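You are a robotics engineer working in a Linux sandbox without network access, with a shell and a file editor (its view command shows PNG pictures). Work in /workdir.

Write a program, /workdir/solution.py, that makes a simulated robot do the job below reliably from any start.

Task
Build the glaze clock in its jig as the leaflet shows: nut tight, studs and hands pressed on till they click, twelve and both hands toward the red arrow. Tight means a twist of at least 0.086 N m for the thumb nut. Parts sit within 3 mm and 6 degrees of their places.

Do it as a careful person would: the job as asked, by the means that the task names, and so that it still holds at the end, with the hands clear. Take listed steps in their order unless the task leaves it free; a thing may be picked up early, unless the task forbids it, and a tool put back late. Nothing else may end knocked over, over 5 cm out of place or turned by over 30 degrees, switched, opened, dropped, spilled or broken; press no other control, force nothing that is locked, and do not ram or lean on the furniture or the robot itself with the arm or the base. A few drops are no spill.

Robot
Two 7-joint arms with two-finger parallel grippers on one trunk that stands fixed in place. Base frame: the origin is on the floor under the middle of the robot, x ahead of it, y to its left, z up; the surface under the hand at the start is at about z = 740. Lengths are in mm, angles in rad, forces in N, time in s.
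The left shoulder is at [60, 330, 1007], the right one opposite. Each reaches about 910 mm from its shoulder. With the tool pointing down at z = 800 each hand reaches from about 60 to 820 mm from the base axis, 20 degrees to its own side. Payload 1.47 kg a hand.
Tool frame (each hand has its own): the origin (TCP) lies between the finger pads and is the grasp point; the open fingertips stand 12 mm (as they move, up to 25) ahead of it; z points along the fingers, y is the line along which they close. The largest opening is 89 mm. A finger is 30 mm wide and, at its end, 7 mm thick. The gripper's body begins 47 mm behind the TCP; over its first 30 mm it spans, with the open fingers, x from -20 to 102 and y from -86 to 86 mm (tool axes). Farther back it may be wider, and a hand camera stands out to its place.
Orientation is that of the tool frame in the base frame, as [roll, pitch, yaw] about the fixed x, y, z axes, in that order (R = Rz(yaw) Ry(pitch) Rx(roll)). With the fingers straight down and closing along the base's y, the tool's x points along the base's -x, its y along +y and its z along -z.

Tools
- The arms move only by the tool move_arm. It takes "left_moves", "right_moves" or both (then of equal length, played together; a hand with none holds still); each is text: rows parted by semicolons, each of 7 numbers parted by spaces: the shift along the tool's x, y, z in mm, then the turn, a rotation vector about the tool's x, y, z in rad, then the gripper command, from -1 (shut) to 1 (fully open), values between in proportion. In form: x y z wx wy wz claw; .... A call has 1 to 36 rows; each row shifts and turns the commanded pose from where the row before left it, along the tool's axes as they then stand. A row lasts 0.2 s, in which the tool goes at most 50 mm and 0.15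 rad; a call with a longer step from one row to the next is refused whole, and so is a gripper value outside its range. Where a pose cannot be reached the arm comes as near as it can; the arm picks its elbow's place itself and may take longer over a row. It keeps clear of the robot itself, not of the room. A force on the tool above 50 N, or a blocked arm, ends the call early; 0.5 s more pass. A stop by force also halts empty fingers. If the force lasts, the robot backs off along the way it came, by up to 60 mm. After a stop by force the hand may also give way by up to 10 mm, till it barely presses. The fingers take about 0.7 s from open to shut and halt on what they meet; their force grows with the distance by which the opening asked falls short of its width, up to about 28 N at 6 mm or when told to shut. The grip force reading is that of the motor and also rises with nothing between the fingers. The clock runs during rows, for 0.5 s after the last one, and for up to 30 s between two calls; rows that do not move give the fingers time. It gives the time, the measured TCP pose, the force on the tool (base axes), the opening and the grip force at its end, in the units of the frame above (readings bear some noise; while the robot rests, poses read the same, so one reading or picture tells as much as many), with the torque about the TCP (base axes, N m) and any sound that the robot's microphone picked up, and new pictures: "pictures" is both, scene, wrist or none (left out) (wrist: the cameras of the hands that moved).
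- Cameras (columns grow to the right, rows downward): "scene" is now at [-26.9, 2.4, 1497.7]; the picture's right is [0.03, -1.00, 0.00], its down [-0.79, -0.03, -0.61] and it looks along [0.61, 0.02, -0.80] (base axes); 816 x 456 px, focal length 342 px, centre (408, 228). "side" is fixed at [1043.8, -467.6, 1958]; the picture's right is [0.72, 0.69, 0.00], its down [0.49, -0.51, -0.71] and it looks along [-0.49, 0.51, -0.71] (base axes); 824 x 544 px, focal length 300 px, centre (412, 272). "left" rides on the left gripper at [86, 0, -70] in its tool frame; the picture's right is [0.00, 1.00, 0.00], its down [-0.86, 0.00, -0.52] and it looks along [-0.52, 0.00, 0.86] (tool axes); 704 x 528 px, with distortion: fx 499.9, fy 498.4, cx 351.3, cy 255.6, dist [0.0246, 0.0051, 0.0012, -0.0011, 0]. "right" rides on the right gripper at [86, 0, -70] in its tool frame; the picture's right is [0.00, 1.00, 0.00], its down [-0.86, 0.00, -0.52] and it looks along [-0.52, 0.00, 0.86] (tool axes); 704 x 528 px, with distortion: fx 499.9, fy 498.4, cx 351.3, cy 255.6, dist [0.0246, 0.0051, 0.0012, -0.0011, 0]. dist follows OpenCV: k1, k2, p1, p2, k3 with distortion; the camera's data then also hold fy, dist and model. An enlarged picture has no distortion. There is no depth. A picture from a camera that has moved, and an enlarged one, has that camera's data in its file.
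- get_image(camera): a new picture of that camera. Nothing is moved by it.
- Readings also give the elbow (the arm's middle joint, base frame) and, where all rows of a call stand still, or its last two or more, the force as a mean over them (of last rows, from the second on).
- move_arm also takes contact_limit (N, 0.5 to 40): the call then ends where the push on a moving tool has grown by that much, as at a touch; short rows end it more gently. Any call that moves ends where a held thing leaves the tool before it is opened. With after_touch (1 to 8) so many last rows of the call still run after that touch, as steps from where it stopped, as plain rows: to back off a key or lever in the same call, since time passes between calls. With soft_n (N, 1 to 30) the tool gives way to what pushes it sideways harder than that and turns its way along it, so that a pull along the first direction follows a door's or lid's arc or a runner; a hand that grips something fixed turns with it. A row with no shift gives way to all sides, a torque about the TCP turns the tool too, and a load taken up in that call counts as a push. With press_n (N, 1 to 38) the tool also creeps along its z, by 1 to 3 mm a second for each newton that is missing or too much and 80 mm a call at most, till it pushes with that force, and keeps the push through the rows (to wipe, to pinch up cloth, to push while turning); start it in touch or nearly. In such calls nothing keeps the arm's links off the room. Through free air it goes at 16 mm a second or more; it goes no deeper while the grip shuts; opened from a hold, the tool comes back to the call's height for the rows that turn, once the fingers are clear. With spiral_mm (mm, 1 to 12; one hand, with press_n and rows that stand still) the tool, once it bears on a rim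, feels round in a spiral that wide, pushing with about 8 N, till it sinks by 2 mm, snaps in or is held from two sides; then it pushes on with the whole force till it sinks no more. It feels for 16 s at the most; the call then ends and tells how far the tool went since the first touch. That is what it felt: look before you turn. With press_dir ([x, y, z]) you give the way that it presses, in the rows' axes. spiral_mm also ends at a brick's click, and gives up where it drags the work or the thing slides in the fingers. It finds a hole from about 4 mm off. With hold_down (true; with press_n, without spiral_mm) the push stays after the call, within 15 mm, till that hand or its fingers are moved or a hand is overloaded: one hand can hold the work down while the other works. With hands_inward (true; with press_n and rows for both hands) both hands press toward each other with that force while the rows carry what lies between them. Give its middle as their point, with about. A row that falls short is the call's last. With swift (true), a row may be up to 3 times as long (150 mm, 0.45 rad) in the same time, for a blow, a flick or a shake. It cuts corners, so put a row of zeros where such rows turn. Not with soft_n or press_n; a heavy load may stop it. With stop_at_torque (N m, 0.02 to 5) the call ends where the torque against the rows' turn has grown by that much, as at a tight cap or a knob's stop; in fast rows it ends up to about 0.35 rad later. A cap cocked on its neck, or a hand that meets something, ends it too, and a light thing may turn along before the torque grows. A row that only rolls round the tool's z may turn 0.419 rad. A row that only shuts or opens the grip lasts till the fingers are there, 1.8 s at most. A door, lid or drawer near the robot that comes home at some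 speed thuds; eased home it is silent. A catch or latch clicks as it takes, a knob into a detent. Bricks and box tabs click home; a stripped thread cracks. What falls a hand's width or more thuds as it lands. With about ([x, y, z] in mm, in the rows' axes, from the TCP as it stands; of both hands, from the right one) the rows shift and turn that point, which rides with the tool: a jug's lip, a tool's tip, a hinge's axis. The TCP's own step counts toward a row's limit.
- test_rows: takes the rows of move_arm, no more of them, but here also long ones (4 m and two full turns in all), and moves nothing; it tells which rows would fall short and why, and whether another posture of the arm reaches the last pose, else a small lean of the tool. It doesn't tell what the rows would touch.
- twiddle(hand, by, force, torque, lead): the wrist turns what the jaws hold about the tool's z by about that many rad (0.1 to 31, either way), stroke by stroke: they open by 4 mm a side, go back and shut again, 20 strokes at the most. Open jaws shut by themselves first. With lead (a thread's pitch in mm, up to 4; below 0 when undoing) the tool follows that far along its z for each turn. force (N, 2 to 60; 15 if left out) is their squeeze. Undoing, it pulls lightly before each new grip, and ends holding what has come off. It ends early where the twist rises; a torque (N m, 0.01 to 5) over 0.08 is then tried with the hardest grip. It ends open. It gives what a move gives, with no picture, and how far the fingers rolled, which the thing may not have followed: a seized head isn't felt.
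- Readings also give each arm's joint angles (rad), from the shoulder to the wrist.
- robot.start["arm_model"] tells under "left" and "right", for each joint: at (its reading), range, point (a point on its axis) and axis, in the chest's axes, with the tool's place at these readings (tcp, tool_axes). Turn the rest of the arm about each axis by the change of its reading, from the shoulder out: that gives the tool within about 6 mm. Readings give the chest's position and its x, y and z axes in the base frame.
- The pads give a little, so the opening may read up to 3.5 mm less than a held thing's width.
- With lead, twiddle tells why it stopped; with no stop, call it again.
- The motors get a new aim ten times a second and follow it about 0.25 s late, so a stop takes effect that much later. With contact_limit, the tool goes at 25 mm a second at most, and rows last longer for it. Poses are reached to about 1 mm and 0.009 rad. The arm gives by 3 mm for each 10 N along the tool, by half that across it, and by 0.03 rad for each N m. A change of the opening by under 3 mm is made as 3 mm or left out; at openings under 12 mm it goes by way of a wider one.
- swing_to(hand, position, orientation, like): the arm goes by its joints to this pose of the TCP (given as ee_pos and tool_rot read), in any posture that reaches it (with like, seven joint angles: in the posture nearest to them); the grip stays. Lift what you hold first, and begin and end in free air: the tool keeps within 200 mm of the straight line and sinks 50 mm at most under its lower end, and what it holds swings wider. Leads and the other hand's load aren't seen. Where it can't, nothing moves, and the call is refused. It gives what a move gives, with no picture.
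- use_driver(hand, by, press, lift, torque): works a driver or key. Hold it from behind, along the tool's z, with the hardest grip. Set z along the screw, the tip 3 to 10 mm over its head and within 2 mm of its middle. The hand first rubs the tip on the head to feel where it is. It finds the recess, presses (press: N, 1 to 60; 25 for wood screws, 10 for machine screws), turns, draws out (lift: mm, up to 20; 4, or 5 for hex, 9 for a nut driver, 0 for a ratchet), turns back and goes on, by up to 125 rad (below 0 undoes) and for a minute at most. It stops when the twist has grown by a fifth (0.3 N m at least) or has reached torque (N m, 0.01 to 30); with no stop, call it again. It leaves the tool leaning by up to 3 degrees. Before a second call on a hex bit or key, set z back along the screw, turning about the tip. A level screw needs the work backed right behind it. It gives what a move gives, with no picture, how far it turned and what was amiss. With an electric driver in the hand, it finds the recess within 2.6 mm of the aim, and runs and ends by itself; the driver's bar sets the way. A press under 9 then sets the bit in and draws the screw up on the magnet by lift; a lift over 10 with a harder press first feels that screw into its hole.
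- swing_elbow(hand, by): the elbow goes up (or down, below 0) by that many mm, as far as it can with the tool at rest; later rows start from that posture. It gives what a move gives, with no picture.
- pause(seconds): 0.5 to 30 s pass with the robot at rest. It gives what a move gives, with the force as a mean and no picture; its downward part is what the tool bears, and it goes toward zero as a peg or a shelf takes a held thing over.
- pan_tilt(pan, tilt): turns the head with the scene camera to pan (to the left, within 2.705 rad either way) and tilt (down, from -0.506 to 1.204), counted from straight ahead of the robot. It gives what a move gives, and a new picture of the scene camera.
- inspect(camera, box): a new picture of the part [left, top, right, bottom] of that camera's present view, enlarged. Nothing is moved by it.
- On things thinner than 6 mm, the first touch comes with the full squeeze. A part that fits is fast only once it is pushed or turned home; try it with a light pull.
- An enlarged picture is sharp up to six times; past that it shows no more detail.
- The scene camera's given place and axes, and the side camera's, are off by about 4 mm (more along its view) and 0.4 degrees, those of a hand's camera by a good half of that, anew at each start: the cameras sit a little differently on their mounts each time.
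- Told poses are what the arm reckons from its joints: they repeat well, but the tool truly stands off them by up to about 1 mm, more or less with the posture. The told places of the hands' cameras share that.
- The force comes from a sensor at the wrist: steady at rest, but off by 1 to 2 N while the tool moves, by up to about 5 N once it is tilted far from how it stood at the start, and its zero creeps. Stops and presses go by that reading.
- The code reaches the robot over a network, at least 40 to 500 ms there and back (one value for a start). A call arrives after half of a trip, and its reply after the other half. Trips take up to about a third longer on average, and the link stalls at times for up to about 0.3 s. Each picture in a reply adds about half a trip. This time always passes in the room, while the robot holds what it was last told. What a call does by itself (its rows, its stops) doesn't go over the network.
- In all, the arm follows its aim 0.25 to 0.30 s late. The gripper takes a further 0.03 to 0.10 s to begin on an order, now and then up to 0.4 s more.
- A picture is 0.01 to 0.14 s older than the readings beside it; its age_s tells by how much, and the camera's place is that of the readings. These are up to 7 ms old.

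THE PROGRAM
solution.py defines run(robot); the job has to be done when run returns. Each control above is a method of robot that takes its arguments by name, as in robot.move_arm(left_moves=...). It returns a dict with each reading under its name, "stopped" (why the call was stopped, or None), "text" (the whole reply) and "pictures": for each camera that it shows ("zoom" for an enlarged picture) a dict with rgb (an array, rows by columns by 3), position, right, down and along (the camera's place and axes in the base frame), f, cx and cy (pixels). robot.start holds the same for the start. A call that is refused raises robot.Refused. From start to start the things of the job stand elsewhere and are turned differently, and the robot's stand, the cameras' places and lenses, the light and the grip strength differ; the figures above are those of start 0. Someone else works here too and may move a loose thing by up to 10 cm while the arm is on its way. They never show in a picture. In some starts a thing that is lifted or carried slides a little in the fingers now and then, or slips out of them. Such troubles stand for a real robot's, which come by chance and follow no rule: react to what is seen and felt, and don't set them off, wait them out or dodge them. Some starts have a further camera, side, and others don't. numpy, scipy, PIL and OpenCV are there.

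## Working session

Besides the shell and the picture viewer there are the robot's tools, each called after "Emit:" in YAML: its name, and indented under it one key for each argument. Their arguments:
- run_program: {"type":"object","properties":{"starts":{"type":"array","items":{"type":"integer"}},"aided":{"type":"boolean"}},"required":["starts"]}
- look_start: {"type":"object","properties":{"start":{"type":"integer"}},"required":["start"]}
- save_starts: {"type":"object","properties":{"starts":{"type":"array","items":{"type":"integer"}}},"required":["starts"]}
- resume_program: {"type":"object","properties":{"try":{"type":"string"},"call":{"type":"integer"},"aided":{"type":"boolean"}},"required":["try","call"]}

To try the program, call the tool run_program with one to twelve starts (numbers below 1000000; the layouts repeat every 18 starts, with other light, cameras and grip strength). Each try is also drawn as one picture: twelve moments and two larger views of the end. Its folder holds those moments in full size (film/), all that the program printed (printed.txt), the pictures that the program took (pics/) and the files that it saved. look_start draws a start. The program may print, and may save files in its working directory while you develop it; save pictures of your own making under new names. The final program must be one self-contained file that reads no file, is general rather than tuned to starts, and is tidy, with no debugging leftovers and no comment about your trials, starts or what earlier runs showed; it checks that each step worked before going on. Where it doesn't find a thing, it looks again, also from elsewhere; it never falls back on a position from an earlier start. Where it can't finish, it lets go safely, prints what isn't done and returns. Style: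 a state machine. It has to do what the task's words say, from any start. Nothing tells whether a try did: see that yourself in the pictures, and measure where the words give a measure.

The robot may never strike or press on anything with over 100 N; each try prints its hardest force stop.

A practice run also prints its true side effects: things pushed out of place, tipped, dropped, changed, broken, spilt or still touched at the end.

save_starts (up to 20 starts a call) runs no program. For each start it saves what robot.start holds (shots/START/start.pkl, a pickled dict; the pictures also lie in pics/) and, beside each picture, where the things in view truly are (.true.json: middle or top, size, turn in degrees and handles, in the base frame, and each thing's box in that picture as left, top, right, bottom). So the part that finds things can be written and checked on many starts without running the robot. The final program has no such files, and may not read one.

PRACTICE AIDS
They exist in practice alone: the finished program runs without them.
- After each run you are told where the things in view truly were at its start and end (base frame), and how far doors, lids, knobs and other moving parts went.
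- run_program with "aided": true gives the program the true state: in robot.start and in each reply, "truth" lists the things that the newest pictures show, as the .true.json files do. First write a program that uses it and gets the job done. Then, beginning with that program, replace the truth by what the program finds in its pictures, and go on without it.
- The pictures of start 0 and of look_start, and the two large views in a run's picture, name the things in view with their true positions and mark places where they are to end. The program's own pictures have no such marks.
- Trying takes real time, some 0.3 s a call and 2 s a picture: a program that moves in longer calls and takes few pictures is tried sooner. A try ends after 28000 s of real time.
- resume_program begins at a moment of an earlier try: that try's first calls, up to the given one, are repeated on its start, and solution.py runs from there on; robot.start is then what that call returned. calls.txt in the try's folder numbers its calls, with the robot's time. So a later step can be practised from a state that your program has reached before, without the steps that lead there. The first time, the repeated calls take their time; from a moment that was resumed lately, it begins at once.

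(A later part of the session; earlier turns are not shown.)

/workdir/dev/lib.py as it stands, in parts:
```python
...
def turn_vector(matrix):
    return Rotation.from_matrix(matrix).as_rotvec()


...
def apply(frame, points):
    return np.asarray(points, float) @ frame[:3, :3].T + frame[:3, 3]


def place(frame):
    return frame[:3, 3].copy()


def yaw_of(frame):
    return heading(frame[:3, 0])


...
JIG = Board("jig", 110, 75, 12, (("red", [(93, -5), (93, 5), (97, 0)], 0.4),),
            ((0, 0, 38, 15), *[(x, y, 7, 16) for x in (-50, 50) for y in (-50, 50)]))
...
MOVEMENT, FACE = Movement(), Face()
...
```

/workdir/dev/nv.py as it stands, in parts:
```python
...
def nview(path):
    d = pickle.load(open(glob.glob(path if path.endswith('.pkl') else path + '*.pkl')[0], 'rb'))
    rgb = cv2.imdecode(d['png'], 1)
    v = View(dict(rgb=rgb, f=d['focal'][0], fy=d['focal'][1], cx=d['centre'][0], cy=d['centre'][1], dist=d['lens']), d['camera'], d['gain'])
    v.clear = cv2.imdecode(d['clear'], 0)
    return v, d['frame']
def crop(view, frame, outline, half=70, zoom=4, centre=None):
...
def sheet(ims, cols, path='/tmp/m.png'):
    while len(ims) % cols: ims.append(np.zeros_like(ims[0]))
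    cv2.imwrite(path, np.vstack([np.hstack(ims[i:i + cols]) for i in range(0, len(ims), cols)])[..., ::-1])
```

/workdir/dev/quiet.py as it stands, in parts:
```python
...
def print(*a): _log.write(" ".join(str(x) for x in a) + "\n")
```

```bash
cd /workdir && S='s/stopped in row.*the force on the tool.*/STOP/'; sed -n '54,72p;86,110p' runs/009_start36/log.txt | cut -c1-130| sed "$S"; grep -A1 "check_\(hour\|minute\)" runs/009_start3[67]/log.txt | grep sits | cut -c22-70;  cat > /tmp/t2.py <<'E'
import sys; sys.path.insert(0,'/workdir/dev')
from nv import *
ims=[]
for n in ('n006','n007','n010','n011'):
    v,fr=nview('/workdir/runs/009_start36/'+n); print(n,np.round(turn_vector(fr[:3,:3]),3)); ims.append(crop(v,fr,MOVEMENT.outline,170,1,place(fr)+16*Z))
sheet(ims,4)
E
python /tmp/t2.py
```

```text
      saw teal stud [468.4  93.3 748. ] axis [ 0.08  1.   -0.03] merit 0.82 score 1.28
== FIT_MOVEMENT movement
      grip cost 0.1 -> 0.1 room 12.1 left slide 0.0 width 8.0 gap 16 lean 0.00 roll -0.12
   25.9 l move5  p[547.9, 111.2, 813.9] w52.1 F[-0.4, 0.0, -0.2] q3=0.387 
n005_take_movement share 0.81/113 at [547.5 110.7 740.3]
      moved by [ 0.27 -0.18  0.  ]
   27.3 l move1  p[547.9, 111.1, 813.9] w23.9 F[-0.5, 0.1, -0.2] q3=0.387 
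   28.1 l move1  p[547.2, 111.0, 804.7] w23.9 F[-0.2, 0.0, 0.0] q3=0.382 
   30.1 l move7 {'contact_limit': 5.0} p[547.1, 111.2, 784.1] w23.9 F[-0.2, -0.2, -0.2] q3=0.363 
   31.3 l move1  p[547.1, 111.2, 784.3] w7.6 F[-0.1, -0.3, 0.2] q3=0.363 
   33.9 l move10  p[615.2, 2.1, 819.4] w7.6 F[0.0, -0.1, -0.2] q3=0.257 
n006_held_movement share 0.69/75 at [614.7   2.4 774.7]
      held change [-0.52 -0.23  0.95] [-0.001  0.01  -0.004]
   34.9 l move1  p[615.4, 1.0, 814.4] w7.6 F[-0.1, 0.3, -0.6] q3=0.258 
   37.0 l move7 {'contact_limit': 3} p[615.2, 0.2, 800.9] w7.6 F[-0.4, -0.9, 0.1] q3=0.253 stopped in row 7 (left hand): the force
      seat miss [-0.39 -1.1   4.18]
   38.2 l move3 {'press_n': 5} p[615.5, 0.1, 800.7] w7.6 F[-0.1, -3.3, 2.5] q3=0.253 
      seat miss [-0.09 -1.2   3.98]
      seat miss [-0.09 -1.2   3.98]
   52.5 l move10  p[586.0, 16.9, 880.8] w88.8 F[0.4, -0.8, -0.5] q3=0.361 
n008_located_movement at [614.2  -2.3 752.5]
      saw red stud [674.8  93.1 748. ] axis [ 0.61  0.79 -0.03] merit 0.95 score 1.46
      saw pink stud [ 541.8 -137.9  748. ] axis [ 0.86  0.51 -0.03] merit 0.84 score 1.54
      saw black stud [ 528.  -108.8  748. ] axis [-0.89  0.46 -0.03] merit 0.95 score 1.35
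== FIT_MOVEMENT movement
      grip cost 0.0 -> 0.2 room 4.3 left slide 0.0 width 8.0 gap 16 lean 0.00 roll 0.01
   54.3 l move3  p[613.9, -2.6, 826.1] w52.1 F[0.0, 0.1, 0.0] q3=0.351 
n009_take_movement share 0.68/114 at [616.5  -2.  752.5]
      moved by [2.24 0.34 0.  ]
   55.7 l move1  p[614.1, -2.5, 826.4] w23.9 F[-0.1, 0.1, 0.0] q3=0.351 
   56.5 l move1  p[616.9, -2.0, 817.1] w23.9 F[-0.1, -0.1, 0.1] q3=0.346 
   58.5 l move7 {'contact_limit': 5.0} p[616.0, -1.6, 796.1] w23.9 F[-0.2, 0.0, 0.1] q3=0.333 
   59.7 l move1  p[615.9, -1.8, 796.3] w7.6 F[-0.4, -0.3, 0.2] q3=0.333 
   61.1 l move4  p[614.7, 1.5, 819.6] w7.6 F[-0.4, 0.1, -0.6] q3=0.34 
n010_held_movement share 0.75/77 at [613.6   2.5 774.8]
      held change [-1.35 -0.18  1.07] [-0.005  0.013 -0.   ]
   62.1 l move1  p[615.7, 0.0, 815.5] w7.6 F[-0.5, 0.3, -1.0] q3=0.335 
   64.2 l move7 {'contact_limit': 3} p[615.4, -0.9, 800.2] w7.6 F[-0.5, -2.4, -1.5] q3=0.33 stopped in row 7 (left hand): the forc
      seat miss [-0.69 -1.16  3.38]
   65.2 l move1  p[616.2, 0.5, 801.5] w23.5 F[-0.1, 0.2, 0.0] q3=0.33 
   66.9 l move1  p[615.8, 0.3, 844.2] w23.5 F[0.1, -0.1, -0.1] q3=0.34 
   69.1 l move4  p[614.3, 1.8, 878.4] w88.4 F[-0.4, -0.1, -0.3] q3=0.258 
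   72.0 l move11  p[614.6, 2.1, 877.6] w88.4 F[-0.3, -0.1, -0.1] q3=0.51 
n011_seated_movement share 0.83/213 at [615.7  -2.  752.6]
txt-      sits [ 0.32 -0.2   2.34] -0.010
txt-      sits [-0.04 -0.23  1.15] -0.000
txt-      sits [ 0.22 -0.18  2.17] -0.010
txt-      sits [-0.06 -0.21  0.76] -0.001
n006 [ 0.001 -0.01   0.002]
n007 [ 0.     0.    -0.002]
n010 [-0.006 -0.009 -0.003]
n011 [ 0.     0.    -0.002]
```

View /tmp/m.png

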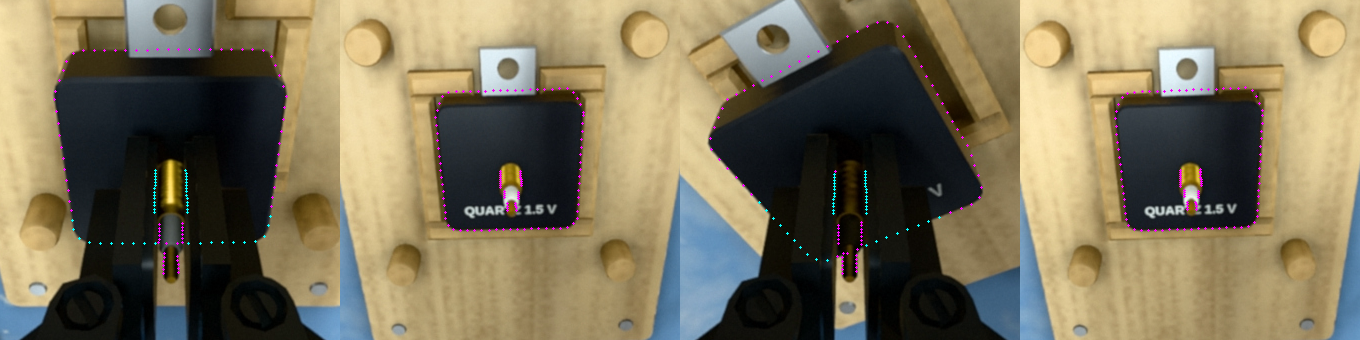

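```bash
cd /workdir && grep -h "n003_board\|seated_face\|seated_mov" runs/009_*/log.txt runs/008_*/log.txt runs/007_*/log.txt | cut -c1-100; cat > /tmp/t2.py <<'E'
import sys; sys.path.insert(0,'/workdir/dev')
from nv import *
v,fr=nview('/workdir/runs/009_start36/n003')
ims=[crop(v,fr,JIG.outline,40,3,apply(fr,(x,y,0))) for x in (104,-104) for y in (70,-70)]
ims.append(cv2.resize(v.rgb,(320,240))[:,40:280])
sheet(ims,5); print(place(v.camera), yaw_of(fr))
E
python /tmp/t2.py
```

```text
n003_board share 0.94/80 at [614.6   1.6 752. ]
n007_seated_movement share 0.83/213 at [616.   -1.7 752.2]
n011_seated_movement share 0.83/213 at [615.7  -2.  752.6]
n015_seated_movement share 0.70/213 at [ 6.147e+02 -2.000e-01  7.521e+02]
n019_seated_face share 0.90/239 at [ 6.144e+02 -6.000e-01  7.745e+02]
n003_board share 0.99/79 at [666.7  98.7 752. ]
n007_seated_movement share 0.67/214 at [666.   98.4 750.3]
n015_seated_face share 0.92/238 at [667.5  97.5 773.7]
n003_board share 1.00/81 at [464.4  50.7 752. ]
n007_seated_movement share 0.72/211 at [464.8  50.8 751.9]
n013_seated_face share 0.92/236 at [465.7  50.7 774.3]
n003_board share 0.71/78 at [665.2  98.9 752. ]
n007_seated_movement share 0.70/213 at [663.6  99.7 751.7]
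n011_seated_face share 0.95/240 at [664.2  98.9 773.5]
n003_board share 0.98/81 at [613.7   0.9 752. ]
n003_board share 0.99/78 at [665.2  99.8 752. ]
n007_seated_movement share 0.66/212 at [665.9 100.3 752.2]
n015_seated_face share 0.90/239 at [663.8  99.3 774.2]
n003_board share 0.98/83 at [464.8  49.6 752. ]
n007_seated_movement share 0.79/214 at [465.3  49.2 752.2]
n013_seated_face share 0.94/238 at [465.6  49.5 773.6]
n005_seated_movement share 0.77/213 at [615.2   0.9 753. ]
n006_seated_movement share 0.77/213 at [615.2   0.9 753. ]
n010_seated_face share 0.87/234 at [6.153e+02 1.000e-01 7.743e+02]
n021_seated_face share 0.87/236 at [615.1   1.3 773.9]
n030_seated_face share 0.88/235 at [616.3   1.4 774.4]
n005_seated_movement share 0.83/213 at [665.9  99.2 751.9]
n006_seated_movement share 0.83/213 at [665.9  99.2 751.9]
n010_seated_face share 0.90/236 at [663.7  99.8 774.1]
n021_seated_face share 0.87/230 at [664.3  99.9 774.6]
n030_seated_face share 0.90/230 at [664.5 100.  774.4]
[ 646.37430436   10.84258742 1029.14651195] 0.000358565712564282
```

View /tmp/m.png

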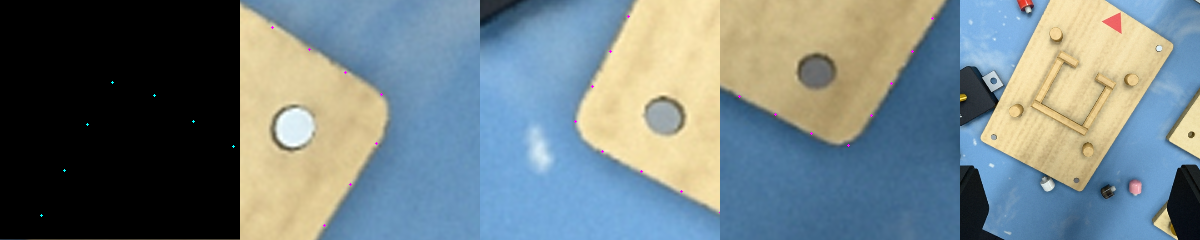

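```bash
cd /workdir && for s in 36 37 44; do grep "^== TAKE_STUD" runs/009_start$s/log.txt | awk '{print $3}' | uniq -c | awk '{printf "%s:%s ",$2,$1}'; echo; done; grep "located_.*stud\|grip cost\|== TAKE\|contact_limit': 3" runs/009_start37/log.txt | awk '/grip cost/{g=$0;next} {if(g)print g; g=""; print}' | grep -A3 "located_\(orange\|black\|pink\)" | cut -c1-110 | grep -v "^--\|==" | head -40
```

```text
red:2 orange:1 yellow:1 green:2 teal:1 blue:1 purple:1 pink:2 white:2 tan:1 brown:2 black:1 
teal:1 brown:1 red:2 orange:2 yellow:1 green:2 teal:1 blue:2 purple:1 pink:2 white:1 tan:2 brown:10 black:2 
red:2 orange:1 yellow:1 green:1 teal:1 blue:2 purple:2 pink:1 white:5 tan:2 brown:2 black:2 
n031_located_orange_stud at [ 814.2 -111.9  748. ]
      grip cost 5.4 -> 5.6 room 4.4 right slide 0.0 width 20.9 gap 9 lean 0.75 roll -0.36
   462.6 r move8 {'contact_limit': 3} p[600.5, -324.7, 771.7] w19.1 F[0.6, 0.2, -0.2] q3=-0.74 
n033_located_orange_stud at [ 613.2 -321.2  748. ]
      grip cost -6.0 -> -6.0 room 7.3 right slide 3.6 width 6.8 gap 5 lean 0.00 roll 0.80
   504.6 l move4 {'contact_limit': 3} p[715.5, 72.4, 804.6] w15.2 F[-0.2, -0.2, 1.2] q3=-0.838 stopped in row 
n067_located_pink_stud at [789.6 104.1 748. ]
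      grip cost 4.9 -> 5.2 room 4.2 left slide 0.0 width 19.3 gap 9 lean 0.52 roll 0.10
   847.1 l move8 {'contact_limit': 3} p[505.6, -7.9, 772.6] w19.1 F[-0.1, -0.3, 0.1] q3=-0.641 
n069_located_pink_stud at [500.4  -4.8 748. ]
      grip cost -6.0 -> -6.0 room 7.3 right slide 3.6 width 6.8 gap 5 lean 0.00 roll 1.75
   903.1 l move4 {'contact_limit': 3} p[617.6, 126.0, 804.5] w15.2 F[-0.3, -0.2, 0.4] q3=-0.051 stopped in row
n109_located_black_stud at [815.3  90.6 748. ]
      grip cost 5.0 -> 5.0 room 6.0 left slide 0.0 width 19.3 gap 9 lean 0.52 roll -0.71
   1314.6 l move8 {'contact_limit': 3} p[497.4, 15.1, 771.8] w19.6 F[-0.8, 0.0, 0.5] q3=0.127 
n111_located_black_stud at [500.    9.5 748. ]
      grip cost -6.0 -> -6.0 room 7.3 right slide 3.6 width 6.8 gap 5 lean 0.00 roll -1.79
   1361.4 l move4 {'contact_limit': 3} p[715.2, 129.1, 805.1] w15.2 F[0.3, 1.2, -0.3] q3=-0.478 stopped in row
```

```bash
cd /workdir && for a in "37 brown" "44 white"; do set -- $a; grep "saw $2\|located_.*stud\|grip cost\|== TAKE\|contact_limit': 3" runs/009_start$1/log.txt | awk '/grip cost/{g=$0;next} {if(g)print g; g=""; print}' | grep -B1 -A3 "located_$2" | cut -c1-110 | grep -v "^--\|==\|located" | head -32; echo; done
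```

```text
      saw brown stud [625.2 194.8 754.5] axis [-0.12 -0.61 -0.78] merit 0.76 score 1.46
      grip cost 1.8 -> 1.8 room 5.9 left slide 0.0 width 15.9 gap 9 lean 0.00 roll -1.55
   91.7 l move8 {'contact_limit': 3} p[498.1, 150.4, 766.9] w15.6 F[-0.1, 0.0, 0.5] q3=0.545 stopped in row 8 
      saw brown stud [501.3 147.5 754.5] axis [ 0.48 -0.4  -0.78] merit 0.72 score 1.45
      grip cost 0.3 -> 0.3 room 6.9 right slide 0.0 width 15.9 gap 9 lean 0.00 roll -1.52
   1071.1 r move8 {'contact_limit': 3} p[505.7, 145.6, 767.1] w15.6 F[-0.4, 0.1, -0.1] q3=0.382 
      saw brown stud [501.8 147.  754.5] axis [ 0.58 -0.22 -0.78] merit 0.75 score 1.46
      grip cost 0.6 -> 0.6 room 6.9 right slide 0.0 width 15.9 gap 9 lean 0.00 roll 1.96
   1092.8 r move8 {'contact_limit': 3} p[500.6, 142.5, 767.7] w15.6 F[-0.2, 0.4, -0.1] q3=0.668 
      saw brown stud [502.1 147.9 754.5] axis [-0.12 -0.61 -0.79] merit 0.64 score 1.27
      grip cost 0.0 -> 0.0 room 6.9 right slide 0.0 width 15.9 gap 9 lean 0.00 roll 0.55
   1109.0 r move8 {'contact_limit': 3} p[500.8, 142.0, 766.7] w15.6 F[-0.3, 0.5, 0.0] q3=0.668 
      saw brown stud [502.2 147.  754.5] axis [-0.11 -0.61 -0.79] merit 0.64 score 1.27
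      grip cost 1.0 -> 1.0 room 6.9 left slide 0.0 width 15.9 gap 9 lean 0.00 roll -1.36
   1135.4 l move8 {'contact_limit': 3} p[503.5, 143.2, 767.6] w15.6 F[-0.3, -0.3, 0.1] q3=0.105 
      saw brown stud [501.5 147.4 754.5] axis [ 0.3  -0.54 -0.79] merit 0.64 score 1.34
      grip cost 0.2 -> 0.2 room 6.9 right slide 0.0 width 15.9 gap 9 lean 0.00 roll 1.27
   1162.5 r move8 {'contact_limit': 3} p[500.7, 142.6, 767.7] w15.6 F[-0.4, 0.2, 0.0] q3=0.712 
      saw brown stud [502.3 147.5 754.5] axis [-0.11 -0.61 -0.78] merit 0.63 score 1.30
      grip cost 1.1 -> 1.1 room 7.0 right slide 0.0 width 18.3 gap 9 lean 0.00 roll 0.04
   1179.7 r move8 {'contact_limit': 3} p[500.5, 142.8, 767.0] w15.6 F[-0.7, 0.4, -0.2] q3=0.644 
      saw brown stud [505.2 147.4 754.5] axis [-0.38 -0.48 -0.79] merit 0.65 score 1.25
      grip cost 1.1 -> 1.1 room 7.0 right slide 0.0 width 18.3 gap 9 lean 0.00 roll -0.44
   1196.2 r move8 {'contact_limit': 3} p[499.3, 144.3, 767.4] w15.6 F[-0.4, 0.3, -0.2] q3=0.548 
      saw brown stud [496.4 142.3 755.1] axis [-0.11 -0.06 -0.99] merit 0.68 score 1.39
      grip cost 0.3 -> 0.3 room 6.9 right slide 0.0 width 16.4 gap 9 lean 0.00 roll -0.83
   1215.9 r move8 {'contact_limit': 3} p[510.4, 20.0, 797.0] w15.6 F[-0.6, -0.6, -0.7] q3=0.621 
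      saw brown stud [496.1  27.4 755.1] axis [-0.06 -0.02 -1.  ] merit 0.68 score 1.37
      grip cost 0.0 -> 0.0 room 6.9 right slide 0.0 width 15.9 gap 9 lean 0.00 roll -0.33
   1235.3 r move8 {'contact_limit': 3} p[510.5, 20.3, 796.3] w15.6 F[-0.4, -0.7, -0.6] q3=0.625 
      saw brown stud [473.6  31.4 748. ] axis [ 0.94 -0.33 -0.03] merit 0.90 score 1.40
      grip cost -6.0 -> -6.0 room 7.3 right slide 3.6 width 6.8 gap 5 lean 0.00 roll 2.06

      saw white stud [ 622.7 -139.3  755. ] axis [-0.01 -0.01 -1.  ] merit 0.96 score 1.42
      grip cost 0.4 -> 0.4 room 5.4 right slide 0.0 width 16.0 gap 9 lean 0.00 roll -0.15
   845.2 r move8 {'contact_limit': 3} p[621.1, -273.7, 767.7] w15.7 F[0.6, 0.1, -1.7] q3=-0.433 
      saw white stud [ 626.  -292.3  745.9] axis [0.15 0.11 0.98] merit 0.96 score 1.46
      grip cost 0.1 -> 0.1 room 6.9 right slide 0.0 width 15.9 gap 9 lean 0.00 roll 0.59
   864.5 r move8 {'contact_limit': 3} p[609.8, -303.3, 768.2] w15.7 F[2.4, -1.6, -0.3] q3=1.169 
      saw white stud [ 621.8 -291.8  755.1] axis [-0.02 -0.02 -1.  ] merit 0.96 score 1.37
      grip cost 0.1 -> 0.1 room 6.9 right slide 0.0 width 16.0 gap 9 lean 0.00 roll 0.21
   884.1 r move8 {'contact_limit': 3} p[602.6, -286.3, 797.1] w15.7 F[2.3, -1.5, 2.4] q3=0.035 
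      saw white stud [ 576.9 -270.   745.8] axis [-0.56  0.23  0.79] merit 0.96 score 1.28
      grip cost 0.0 -> 0.0 room 6.9 right slide 0.0 width 15.9 gap 9 lean 0.00 roll -0.51
   902.9 r move8 {'contact_limit': 3} p[577.8, -278.0, 767.3] w15.7 F[0.3, -0.7, -0.2] q3=-0.035 
      saw white stud [ 571.1 -275.4  748. ] axis [ 0.93 -0.37 -0.03] merit 0.96 score 1.56
      grip cost -6.0 -> -6.0 room 7.3 right slide 3.6 width 6.8 gap 5 lean 0.00 roll 2.64
   950.6 l move4 {'contact_limit': 3} p[638.9, 149.0, 805.8] w15.1 F[-0.5, 1.2, 0.8] q3=-0.339 stopped in row 
```

```bash
cd /workdir && ls && wc -l src/* && cat build.sh
```

```text
__pycache__
build.sh
dev
pics
runs
shots
solution.py
src
start0
view
    16 src/00_head.py
   146 src/10_geometry.py
   217 src/20_views.py
   159 src/25_colours.py
    71 src/30_calibration.py
   351 src/40_parts.py
   171 src/50_bench.py
   241 src/60_arm.py
   173 src/70_crew.py
   254 src/75_handling.py
   477 src/80_job.py
  2276 total
#!/bin/bash
# ./build.sh -> dev/lib.py and a logging solution.py; ./build.sh final -> the plain solution.py
cd /workdir; cat src/[0-9]*.py > dev/lib.py
cat dev/lib.py dev/tail.py $1 > solution.py
python -m py_compile solution.py
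```

```bash
cd /workdir && cat src/60_arm.py src/70_crew.py
```

```text
# --------------------------------------------------------------------------
# One arm
# --------------------------------------------------------------------------

ROWS_IN_A_CALL = 36
FAST, CAREFUL, FEELING = 46.0, 20.0, 3.0          # mm in a row
SHUT = 0.0


class Setback(Exception):
    """A step did not work out; it may work when it is tried again."""


class OutOfReach(Setback):
    """No arm can take up a pose."""


@dataclass
class Load:
    """What a hand holds."""
    part: object
    held: np.ndarray      # its frame in the tool frame
    source: np.ndarray    # the tool's pose when it was taken
    width: float

    def points(self):
        points = [solid.hull()[::2] for solid in self.part.solids(self.held)]
        if self.part is FACE:
            points.append(apply(self.held, at_height(grid(56, 56, 8), -DIAL_THICKNESS)))
        return np.concatenate(points)


class Chain:
    """The arm's joints, to know what it reaches with its elbow up."""

    def __init__(self, start, side):
        model, chest = start["arm_model"][side], np.array(start["chest axes"]).T
        self.angles, self.limits = np.array(model["at"]), np.array(model["range"])
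        self.points = np.array(model["point"]) @ chest.T + start["chest position"]
        self.axes = unit(np.array(model["axis"]) @ chest.T)
        self.tool = pose(chest @ model["tcp"] + start["chest position"],
                         Rotation.from_matrix(chest @ np.array(model["tool_axes"]).T).as_matrix())
        self.shoulder = self.points[0]

    def forward(self, angles):
        frame, points, axes = np.eye(4), [], []
        for point, axis, change in zip(self.points, self.axes, angles - self.angles):
            points.append(apply(frame, point))
            axes.append(frame[:3, :3] @ axis)
            rotation = turn(axis * change)
            frame = frame @ pose(point - rotation @ point, rotation)
        return frame @ self.tool, np.array(points), np.array(axes)

    def solve(self, target):
        """The joint angles for a pose of the tool, or None."""
        wrist = place(target) - 200 * target[:3, 2] - self.shoulder
        angles = np.array([np.sign(self.axes[0, 2]) * heading(wrist), 0.4, 0, 1.7, 0, 1.3, 0])
        tool, _, axes = self.forward(angles)
        left = tool[:3, :3].T @ target[:3, :3]
        angles[6] = (math.atan2(left[1, 0] - left[0, 1], left[0, 0] + left[1, 1])
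                     * np.sign(axes[6] @ tool[:3, 2]))
        free = [0, 1, 3, 4, 5, 6]
        for _ in range(40):
            tool, points, axes = self.forward(angles)
            error = np.r_[(place(target) - place(tool)) / 300,
                          turn_vector(target[:3, :3] @ tool[:3, :3].T)]
            if np.abs(error).max() < 3e-4:
                angles[6] = wrap(angles[6])
                within = (angles > self.limits[:, 0] + 0.12) & (angles < self.limits[:, 1] - 0.12)
                return angles if within.all() else None
            rates = np.r_[np.cross(axes, place(tool) - points).T / 300, axes.T][:, free]
            step = rates.T @ np.linalg.solve(rates @ rates.T + 3e-4 * np.eye(6), error)
            angles[free] += step * min(1, 0.5 / np.abs(step).max())
        return None


class Arm:
    """Moves one hand, and keeps track of the pose and the opening last asked of it."""

    def __init__(self, robot, readings, side):
        self.robot, self.readings, self.side = robot, readings, side
        self.sign = 1 if side == "left" else -1
        self.chain = Chain(robot.start, side)
        self.aim, self.opening = self.tool, self.width
        self.told_mount = inverse(self.tool) @ told_camera(robot.start["pictures"][side])
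        self.mount, self.mount_share, self.gain = self.told_mount, 0.0, None
        self.load, self.clicks = None, 0

    @property
    def tool(self):
        return pose(self.readings[self.side + "_ee_pos"],
                    Rotation.from_euler("xyz", self.readings[self.side + "_tool_rot"]).as_matrix())

    @property
    def width(self):
        return float(self.readings[self.side + "_width"])

    @property
    def twisted(self):
        """Whether the elbow has wandered far from straight up."""
        return abs(self.readings[self.side + "_joint angles"][2]) > 0.6

    def call(self, control, **arguments):
        try:
            reply = getattr(self.robot, control)(**arguments)
        except self.robot.Refused as refusal:
            raise Setback(f"{control} was refused: {refusal}") from refusal
        self.readings.update(reply)
        heard = [line for line in reply["text"].splitlines() if line.startswith("heard")]
        self.clicks += any("snap" in line or "click" in line for line in heard)
        return reply

    def nears(self, target):
        """A quick first test of reach."""
        return np.linalg.norm(place(target) - 200 * target[:3, 2] - self.chain.shoulder) < 800

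    def reaches(self, target, spare=8.0):
        outward = toward(heading(place(target) - self.chain.shoulder))
        return self.nears(target) and self.chain.solve(shifted(target, spare * outward)) is not None

    def facing(self, point):
        """The yaw of the tool there that leaves the wrist in the middle of its range."""
        return heading(point - self.chain.shoulder)

    def posture(self, frame):
        """A tool's lean from straight down, and its roll away from the middle of the range."""
        lean = turn_onto(-Z, frame[:3, 2])
        return turn_vector(lean), wrap(heading(lean.T @ frame[:3, 0]) - self.facing(place(frame)))

    def between(self, first, last, step):
        """Poses on the straight way from first to last, one a row; the wrist never winds over."""
        (lean, roll), (end_lean, end_roll) = self.posture(first), self.posture(last)
        near = np.linalg.norm(turn_vector(first[:3, :3].T @ last[:3, :3])) < 0.5
        if near:
            end_roll = roll + wrap(end_roll - roll)
        swing = wrap(self.facing(place(last)) - self.facing(place(first)))
        turning = np.linalg.norm(end_lean - lean) + abs(end_roll - roll + swing)
        count = math.ceil(max(np.linalg.norm(place(last) - place(first)) / step,
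                              turning / (0.14 * min(1.0, step / CAREFUL)), 1e-3))
        yaw = self.facing(place(first)) + roll
        return [pose(place(first) + part * (place(last) - place(first)),
                     turn(lean + part * (end_lean - lean))
                     @ pointing_down(yaw + part * (end_roll - roll + swing)))
                for part in np.arange(1, count + 1) / count]

    def play(self, poses, **options):
        """Runs one row for each pose; gives the reply."""
        for first in range(0, len(poses), ROWS_IN_A_CALL):
            rows = []
            for target in poses[first:first + ROWS_IN_A_CALL]:
                step, self.aim = inverse(self.aim) @ target, target
                numbers = (*place(step), *turn_vector(step[:3, :3]), self.opening / 44.5 - 1)
                rows.append(" ".join(f"{number:.5f}" for number in numbers))
            reply = self.call("move_arm", **{self.side + "_moves": "; ".join(rows)}, **options)
            if reply["stopped"] or "press_n" in options:
                self.aim = self.tool
                break
        return reply

    def move(self, *targets, step=FAST, opening=None):
        """Goes through free air by these poses."""
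        if opening is not None:
            self.opening = opening
        poses = [self.aim]
        for target in targets:
            poses += self.between(poses[-1], target, step)
        reply = self.play(poses[1:])
        for _ in range(3):
            if reply["stopped"]:
                raise Setback(f"the {self.side} arm was {reply['stopped']}")
            miss = inverse(self.aim) @ self.tool
            turned = turn_vector(miss[:3, :3])
            if np.linalg.norm(place(miss)) < 1.6 and np.linalg.norm(turned) < 0.015:
                self.aim = self.aim @ pose(0.4 * place(miss), turn(0.4 * turned))
                return
            reply = self.play([self.aim])
            self.aim = self.tool
            if not reply["stopped"]:
                reply = self.play(self.between(self.aim, targets[-1], CAREFUL))
        self.aim = self.tool
        raise Setback(f"the {self.side} arm fell short of its goal")

    def swing(self, target):
        """Goes by the joints, into the posture with the elbow up."""
        angles = self.chain.solve(target)
        orientation = Rotation.from_matrix(target[:3, :3]).as_euler("xyz")
        self.call("swing_to", hand=self.side, position=place(target).tolist(),
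                  orientation=orientation.tolist(), like=angles.tolist())
        self.aim = target

    def feel_to(self, target, force=5.0):
        """Goes slowly to a pose, or till it touches; tells how far from the pose it ended."""
        self.play(self.between(self.aim, target, FEELING), contact_limit=force)
        return float(np.linalg.norm(place(self.tool) - place(target)))

    def grip(self, opening):
        self.opening = opening
        self.play([self.aim])
        return self.width

    def holds(self, width):
        return max(width - 4.5, 1.5) < self.width < width + 3

    def back_off(self, way):
        """Leaves the work in one quick row, and finds out where a press has left its aim."""
        self.play([shifted(self.aim, way)])
        if np.linalg.norm(place(self.aim) - place(self.tool)) > 1.2:
            self.aim = self.tool

    def press(self, force):
        """Pushes straight down; the aim leans inward, as the arm gives way outward."""
        way = unit(-Z - 0.2 * toward(self.facing(place(self.aim))))
        self.play([self.aim] * 3, press_n=force, press_dir=(self.aim[:3, :3].T @ way).tolist())

    def rub(self, point):
        """Slides the tool over that point while it bears down lightly."""
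        way = at_height(point - place(self.aim), 0)
        self.play([shifted(self.aim, part * way) for part in (1 / 3, 2 / 3, 1)], press_n=5,
                  press_dir=(self.aim[:3, :3].T @ -Z).tolist())

    def calibrate(self, picture):
        """Learns the camera's true place and its white balance, if the picture shows them."""
        mount, share = find_mount(picture)
        if share > max(self.mount_share, 0.4):
            self.mount, self.mount_share = mount, share
        gain = table_gain(picture)
        if gain is not None:
            self.gain = gain

    def view(self, calibrating=False):
        """A new picture of the hand's camera."""
        picture = self.call("get_image", camera=self.side)["pictures"][self.side]
        if calibrating:
            self.calibrate(picture)
        tool = told_camera(picture) @ inverse(self.told_mount)
        view = View(picture, tool @ self.mount, 1 / 255 if self.gain is None else self.gain)
        for side in (-1, 1):
            view.hide(apply(tool, finger_corners(self.width, side)))
        return view

# --------------------------------------------------------------------------
# Both arms at the bench: getting about, and looking
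# --------------------------------------------------------------------------

TRAVEL_HEIGHT = TABLE_Z + 82


def scene_tiles(view, low, high, columns, rows):
    """Boxes of the scene picture that together show this part of the table."""
    boxes = []
    for x0, x1 in zip(*[np.linspace(low[0], high[0], rows + 1)[i:] for i in (0, 1)]):
        corners = view.project([(x, y, TABLE_Z + up) for x in (x0, x1) for y in (low[1], high[1])
                                for up in (0, 20)])
        (left, top), (right, bottom) = np.clip([corners.min(0), corners.max(0)], 0, view.size)
        edges = np.linspace(left, right, columns + 1)
        for first, last in zip(edges, edges[1:]):
            width = max(last - first + 6, (bottom - top + 4) * view.size[0] / view.size[1])
            half = np.minimum(width * view.size / view.size[0], view.size) / 2
            middle = np.clip([(first + last) / 2, (top + bottom) / 2], half, view.size - half)
            boxes.append([int(value) for value in (*(middle - half), *(middle + half))])
    return boxes


class Crew:
    """The two arms and the head, with what they know of the bench."""

    def __init__(self, robot):
        readings = dict(robot.start)
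        self.arms = [Arm(robot, readings, side) for side in ("left", "right")]
        self.bench = Bench()
        self.failed_grips = []

    def other(self, arm):
        return self.arms[1 - self.arms.index(arm)]

    def nearest_first(self, point):
        return sorted(self.arms, key=lambda arm: flat_distance(point, arm.chain.shoulder))

    @staticmethod
    def parking(arm, height=960.0):
        spot = np.array([300.0, arm.sign * 420.0, height])
        return pose(spot, pointing_down(arm.facing(spot)))

    def route(self, arm, target, opening):
        """A low way to a pose on which the hand and its load keep clear of things."""
        points = hand_points(max(arm.width, opening), fine=False)
        if arm.load:
            points = np.concatenate([points, arm.load.points()])
        best = None
        for back, height in product((0, 50, 110), TRAVEL_HEIGHT + np.arange(0, 100, 16)):
            ends = [pose((end[0, 3] - back, end[1, 3], max(end[2, 3], height)), end[:3, :3])
                    for end in (arm.aim, target)]
            swept = np.array([apply(step, points)
                              for step in [ends[0]] + arm.between(*ends, CAREFUL)])
            room = min(self.bench.clearance(swept).min(), swept[..., 2].min() - TABLE_Z)
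            if best is None or room > best[0] + 1:
                best = room, [shifted(ends[0], back * X), *ends, shifted(ends[1], back * X)]
            if room > 10:
                break
        stops = [arm.aim]
        for stop in best[1] + [target]:
            if not np.allclose(stop, stops[-1], atol=1e-3):
                stops.append(stop)
        return stops[1:] or [target]

    def go(self, arm, target, opening=None):
        opening = arm.opening if opening is None else opening
        arm.move(*self.route(arm, target, opening), step=CAREFUL if arm.load else FAST,
                 opening=opening)

    def park(self, arm):
        if flat_distance(place(arm.aim), place(self.parking(arm))) > 20:
            self.go(arm, self.parking(arm))
        if arm.twisted and not arm.load:
            arm.swing(self.parking(arm))

    def travel(self, arm, target, opening=None):
        """Goes to a pose, once the other arm is out of the way."""
        self.park(self.other(arm))
        self.go(arm, target, opening)

    def lookouts(self, arm, point, distance, margin):
        """Tool poses from which the camera looks down on a point, the best first."""
        points = hand_points(FULL_OPENING, fine=False)
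        ways = product((0.33, 0.15, 0.55, 0.0), (0, 0.6, -0.6, 1.3, -1.3, 2.4, -2.4))
        for pitch, roll in sorted(ways, key=lambda way: 3 * abs(way[0] - 0.33) + abs(way[1])):
            rotation = pointing_down(arm.facing(point) + roll, pitch)
            sight = rotation @ NOMINAL_MOUNT[:3, :3] @ unit([0, -0.1, 1])
            target = pose(point - distance * sight - rotation @ place(NOMINAL_MOUNT), rotation)
            line_of_sight = point - np.arange(30.0, 70.0, 10.0)[:, None] * sight
            if (self.bench.clearance(apply(target, points)).min() > 10 and arm.reaches(target)
                    and self.bench.clearance(line_of_sight, (MOVEMENT,)).min() > margin):
                yield target

    def look(self, point, distance, arms=None, calibrating=False):
        """A picture of that point from the first of these hands that can take one."""
        for margin, further, arm in product((7, -99), (1.0, 1.4), arms or self.nearest_first(point)):
            for target in self.lookouts(arm, point, further * distance, margin):
                self.travel(arm, target, FULL_OPENING)
                return arm.view(calibrating)
        raise OutOfReach(f"no camera can be brought over {np.round(point)}")

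    def scene_view(self, box=None):
        if box is None:
            picture = self.arms[0].call("get_image", camera="scene")["pictures"]["scene"]
        else:
            picture = self.arms[0].call("inspect", camera="scene", box=box)["pictures"]["zoom"]
        view = View(picture, gain=table_gain(picture))
        for arm in self.arms:
            view.hide(apply(arm.tool, hand_points(arm.width, fine=False)))
        return view

    def scene_close_ups(self):
        """Finds the jig, and takes enlarged pictures of the table round it."""
        overview = self.scene_view()
        if overview.gain is None:
            raise Setback("the table is not in view")
        jig = JIG.find(Plan([overview], (200, -700), (1000, 700), TABLE_Z + 12, 5), all_yaws(15))
        if jig is None:
            raise Setback("the jig is not in view")
        self.bench[JIG] = jig
        views = [self.scene_view(box) for box in scene_tiles(overview, *self.bench.area(), 3, 2)]
        gain = np.median([view.gain for view in [overview, *views] if view.gain is not None], 0)
        for view in views:
            view.gain = gain
        return views

    def measure_board(self, board):
        known = self.bench[board]
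        view = self.look(place(known), 130 + 1.4 * max(board.half_x, board.half_y), calibrating=True)
        frame, _ = Plan.around([view], place(known), 160, 2).match(board.template(),
                                                                   [yaw_of(known)], 3)
        fit = fit_outline([view], frame, board.outline, [6, 6, 0, 0, 0, .03], [6, 3, 1.5, 0.8], 0.5)
        note("board", view, fit, board.outline)
        if fit.share < 0.4:
            raise Setback(f"the {board.name} could not be measured")
        self.bench[board] = fit.frame
        return view

    def correct(self, views, told_jig):
        """Moves the scene camera's pictures so that they agree with the measured boards."""
        def outline(eye):
            parts = []
            for board in BOARDS:
                frame = inverse(self.bench[JIG]) @ self.bench[board]
                points, directions = board.outline(apply(inverse(frame), eye))
                parts.append((apply(frame, points), directions @ frame[:3, :3].T))
            return joined(parts)

        fit = fit_outline(views, told_jig, outline, [6, 6, 6, .007, .007, .007], [6, 4, 2, 1], 0.6)
        for view in views:
            view.camera = self.bench[JIG] @ inverse(fit.frame) @ view.camera

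    def measure_face(self, view, mounted):
        """Notes where the face with these parts on it and the shaft are, as this camera has them."""
        bench = self.bench
        on_shaft = [part for part in mounted if part in FITTINGS]
        view = view.less(bench.solids_of(part for part in mounted if part in STUDS))
        fit = fit_outline([view.less(bench.solids_of(on_shaft))], bench[FACE], FACE.outline,
                          [2, 2, 1, 0, 0, .04], [4, 2, 1, 0.5])
        note(f"      face shift {np.round(place(fit.frame) - place(bench[FACE]), 2)} share {fit.share:.2f}/{fit.seen} yaw {wrap(yaw_of(fit.frame) - yaw_of(bench[JIG])):.3f}")
        if fit.share < 0.45:
            raise Setback("the face does not show where it should")
        bench[FACE] = fit.frame
        lowest = max((part.seat + part.height for part in on_shaft), default=0)
        if HOUR_HAND not in mounted:
            shaft = fit_outline([view], fit.frame @ pose(bench.shaft),
                                lambda eye: shaft_outline(eye, lowest), [1, 1, 0, 0, 0, 0],
                                [2, 1, 0.5, 0.3])
            note(f"      shaft {np.round(place(inverse(fit.frame) @ shaft.frame), 2)} share {shaft.share:.2f}/{shaft.seen}")
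            if shaft.share > 0.7 and shaft.seen > 30:
                bench.shaft = place(inverse(fit.frame) @ shaft.frame)
```

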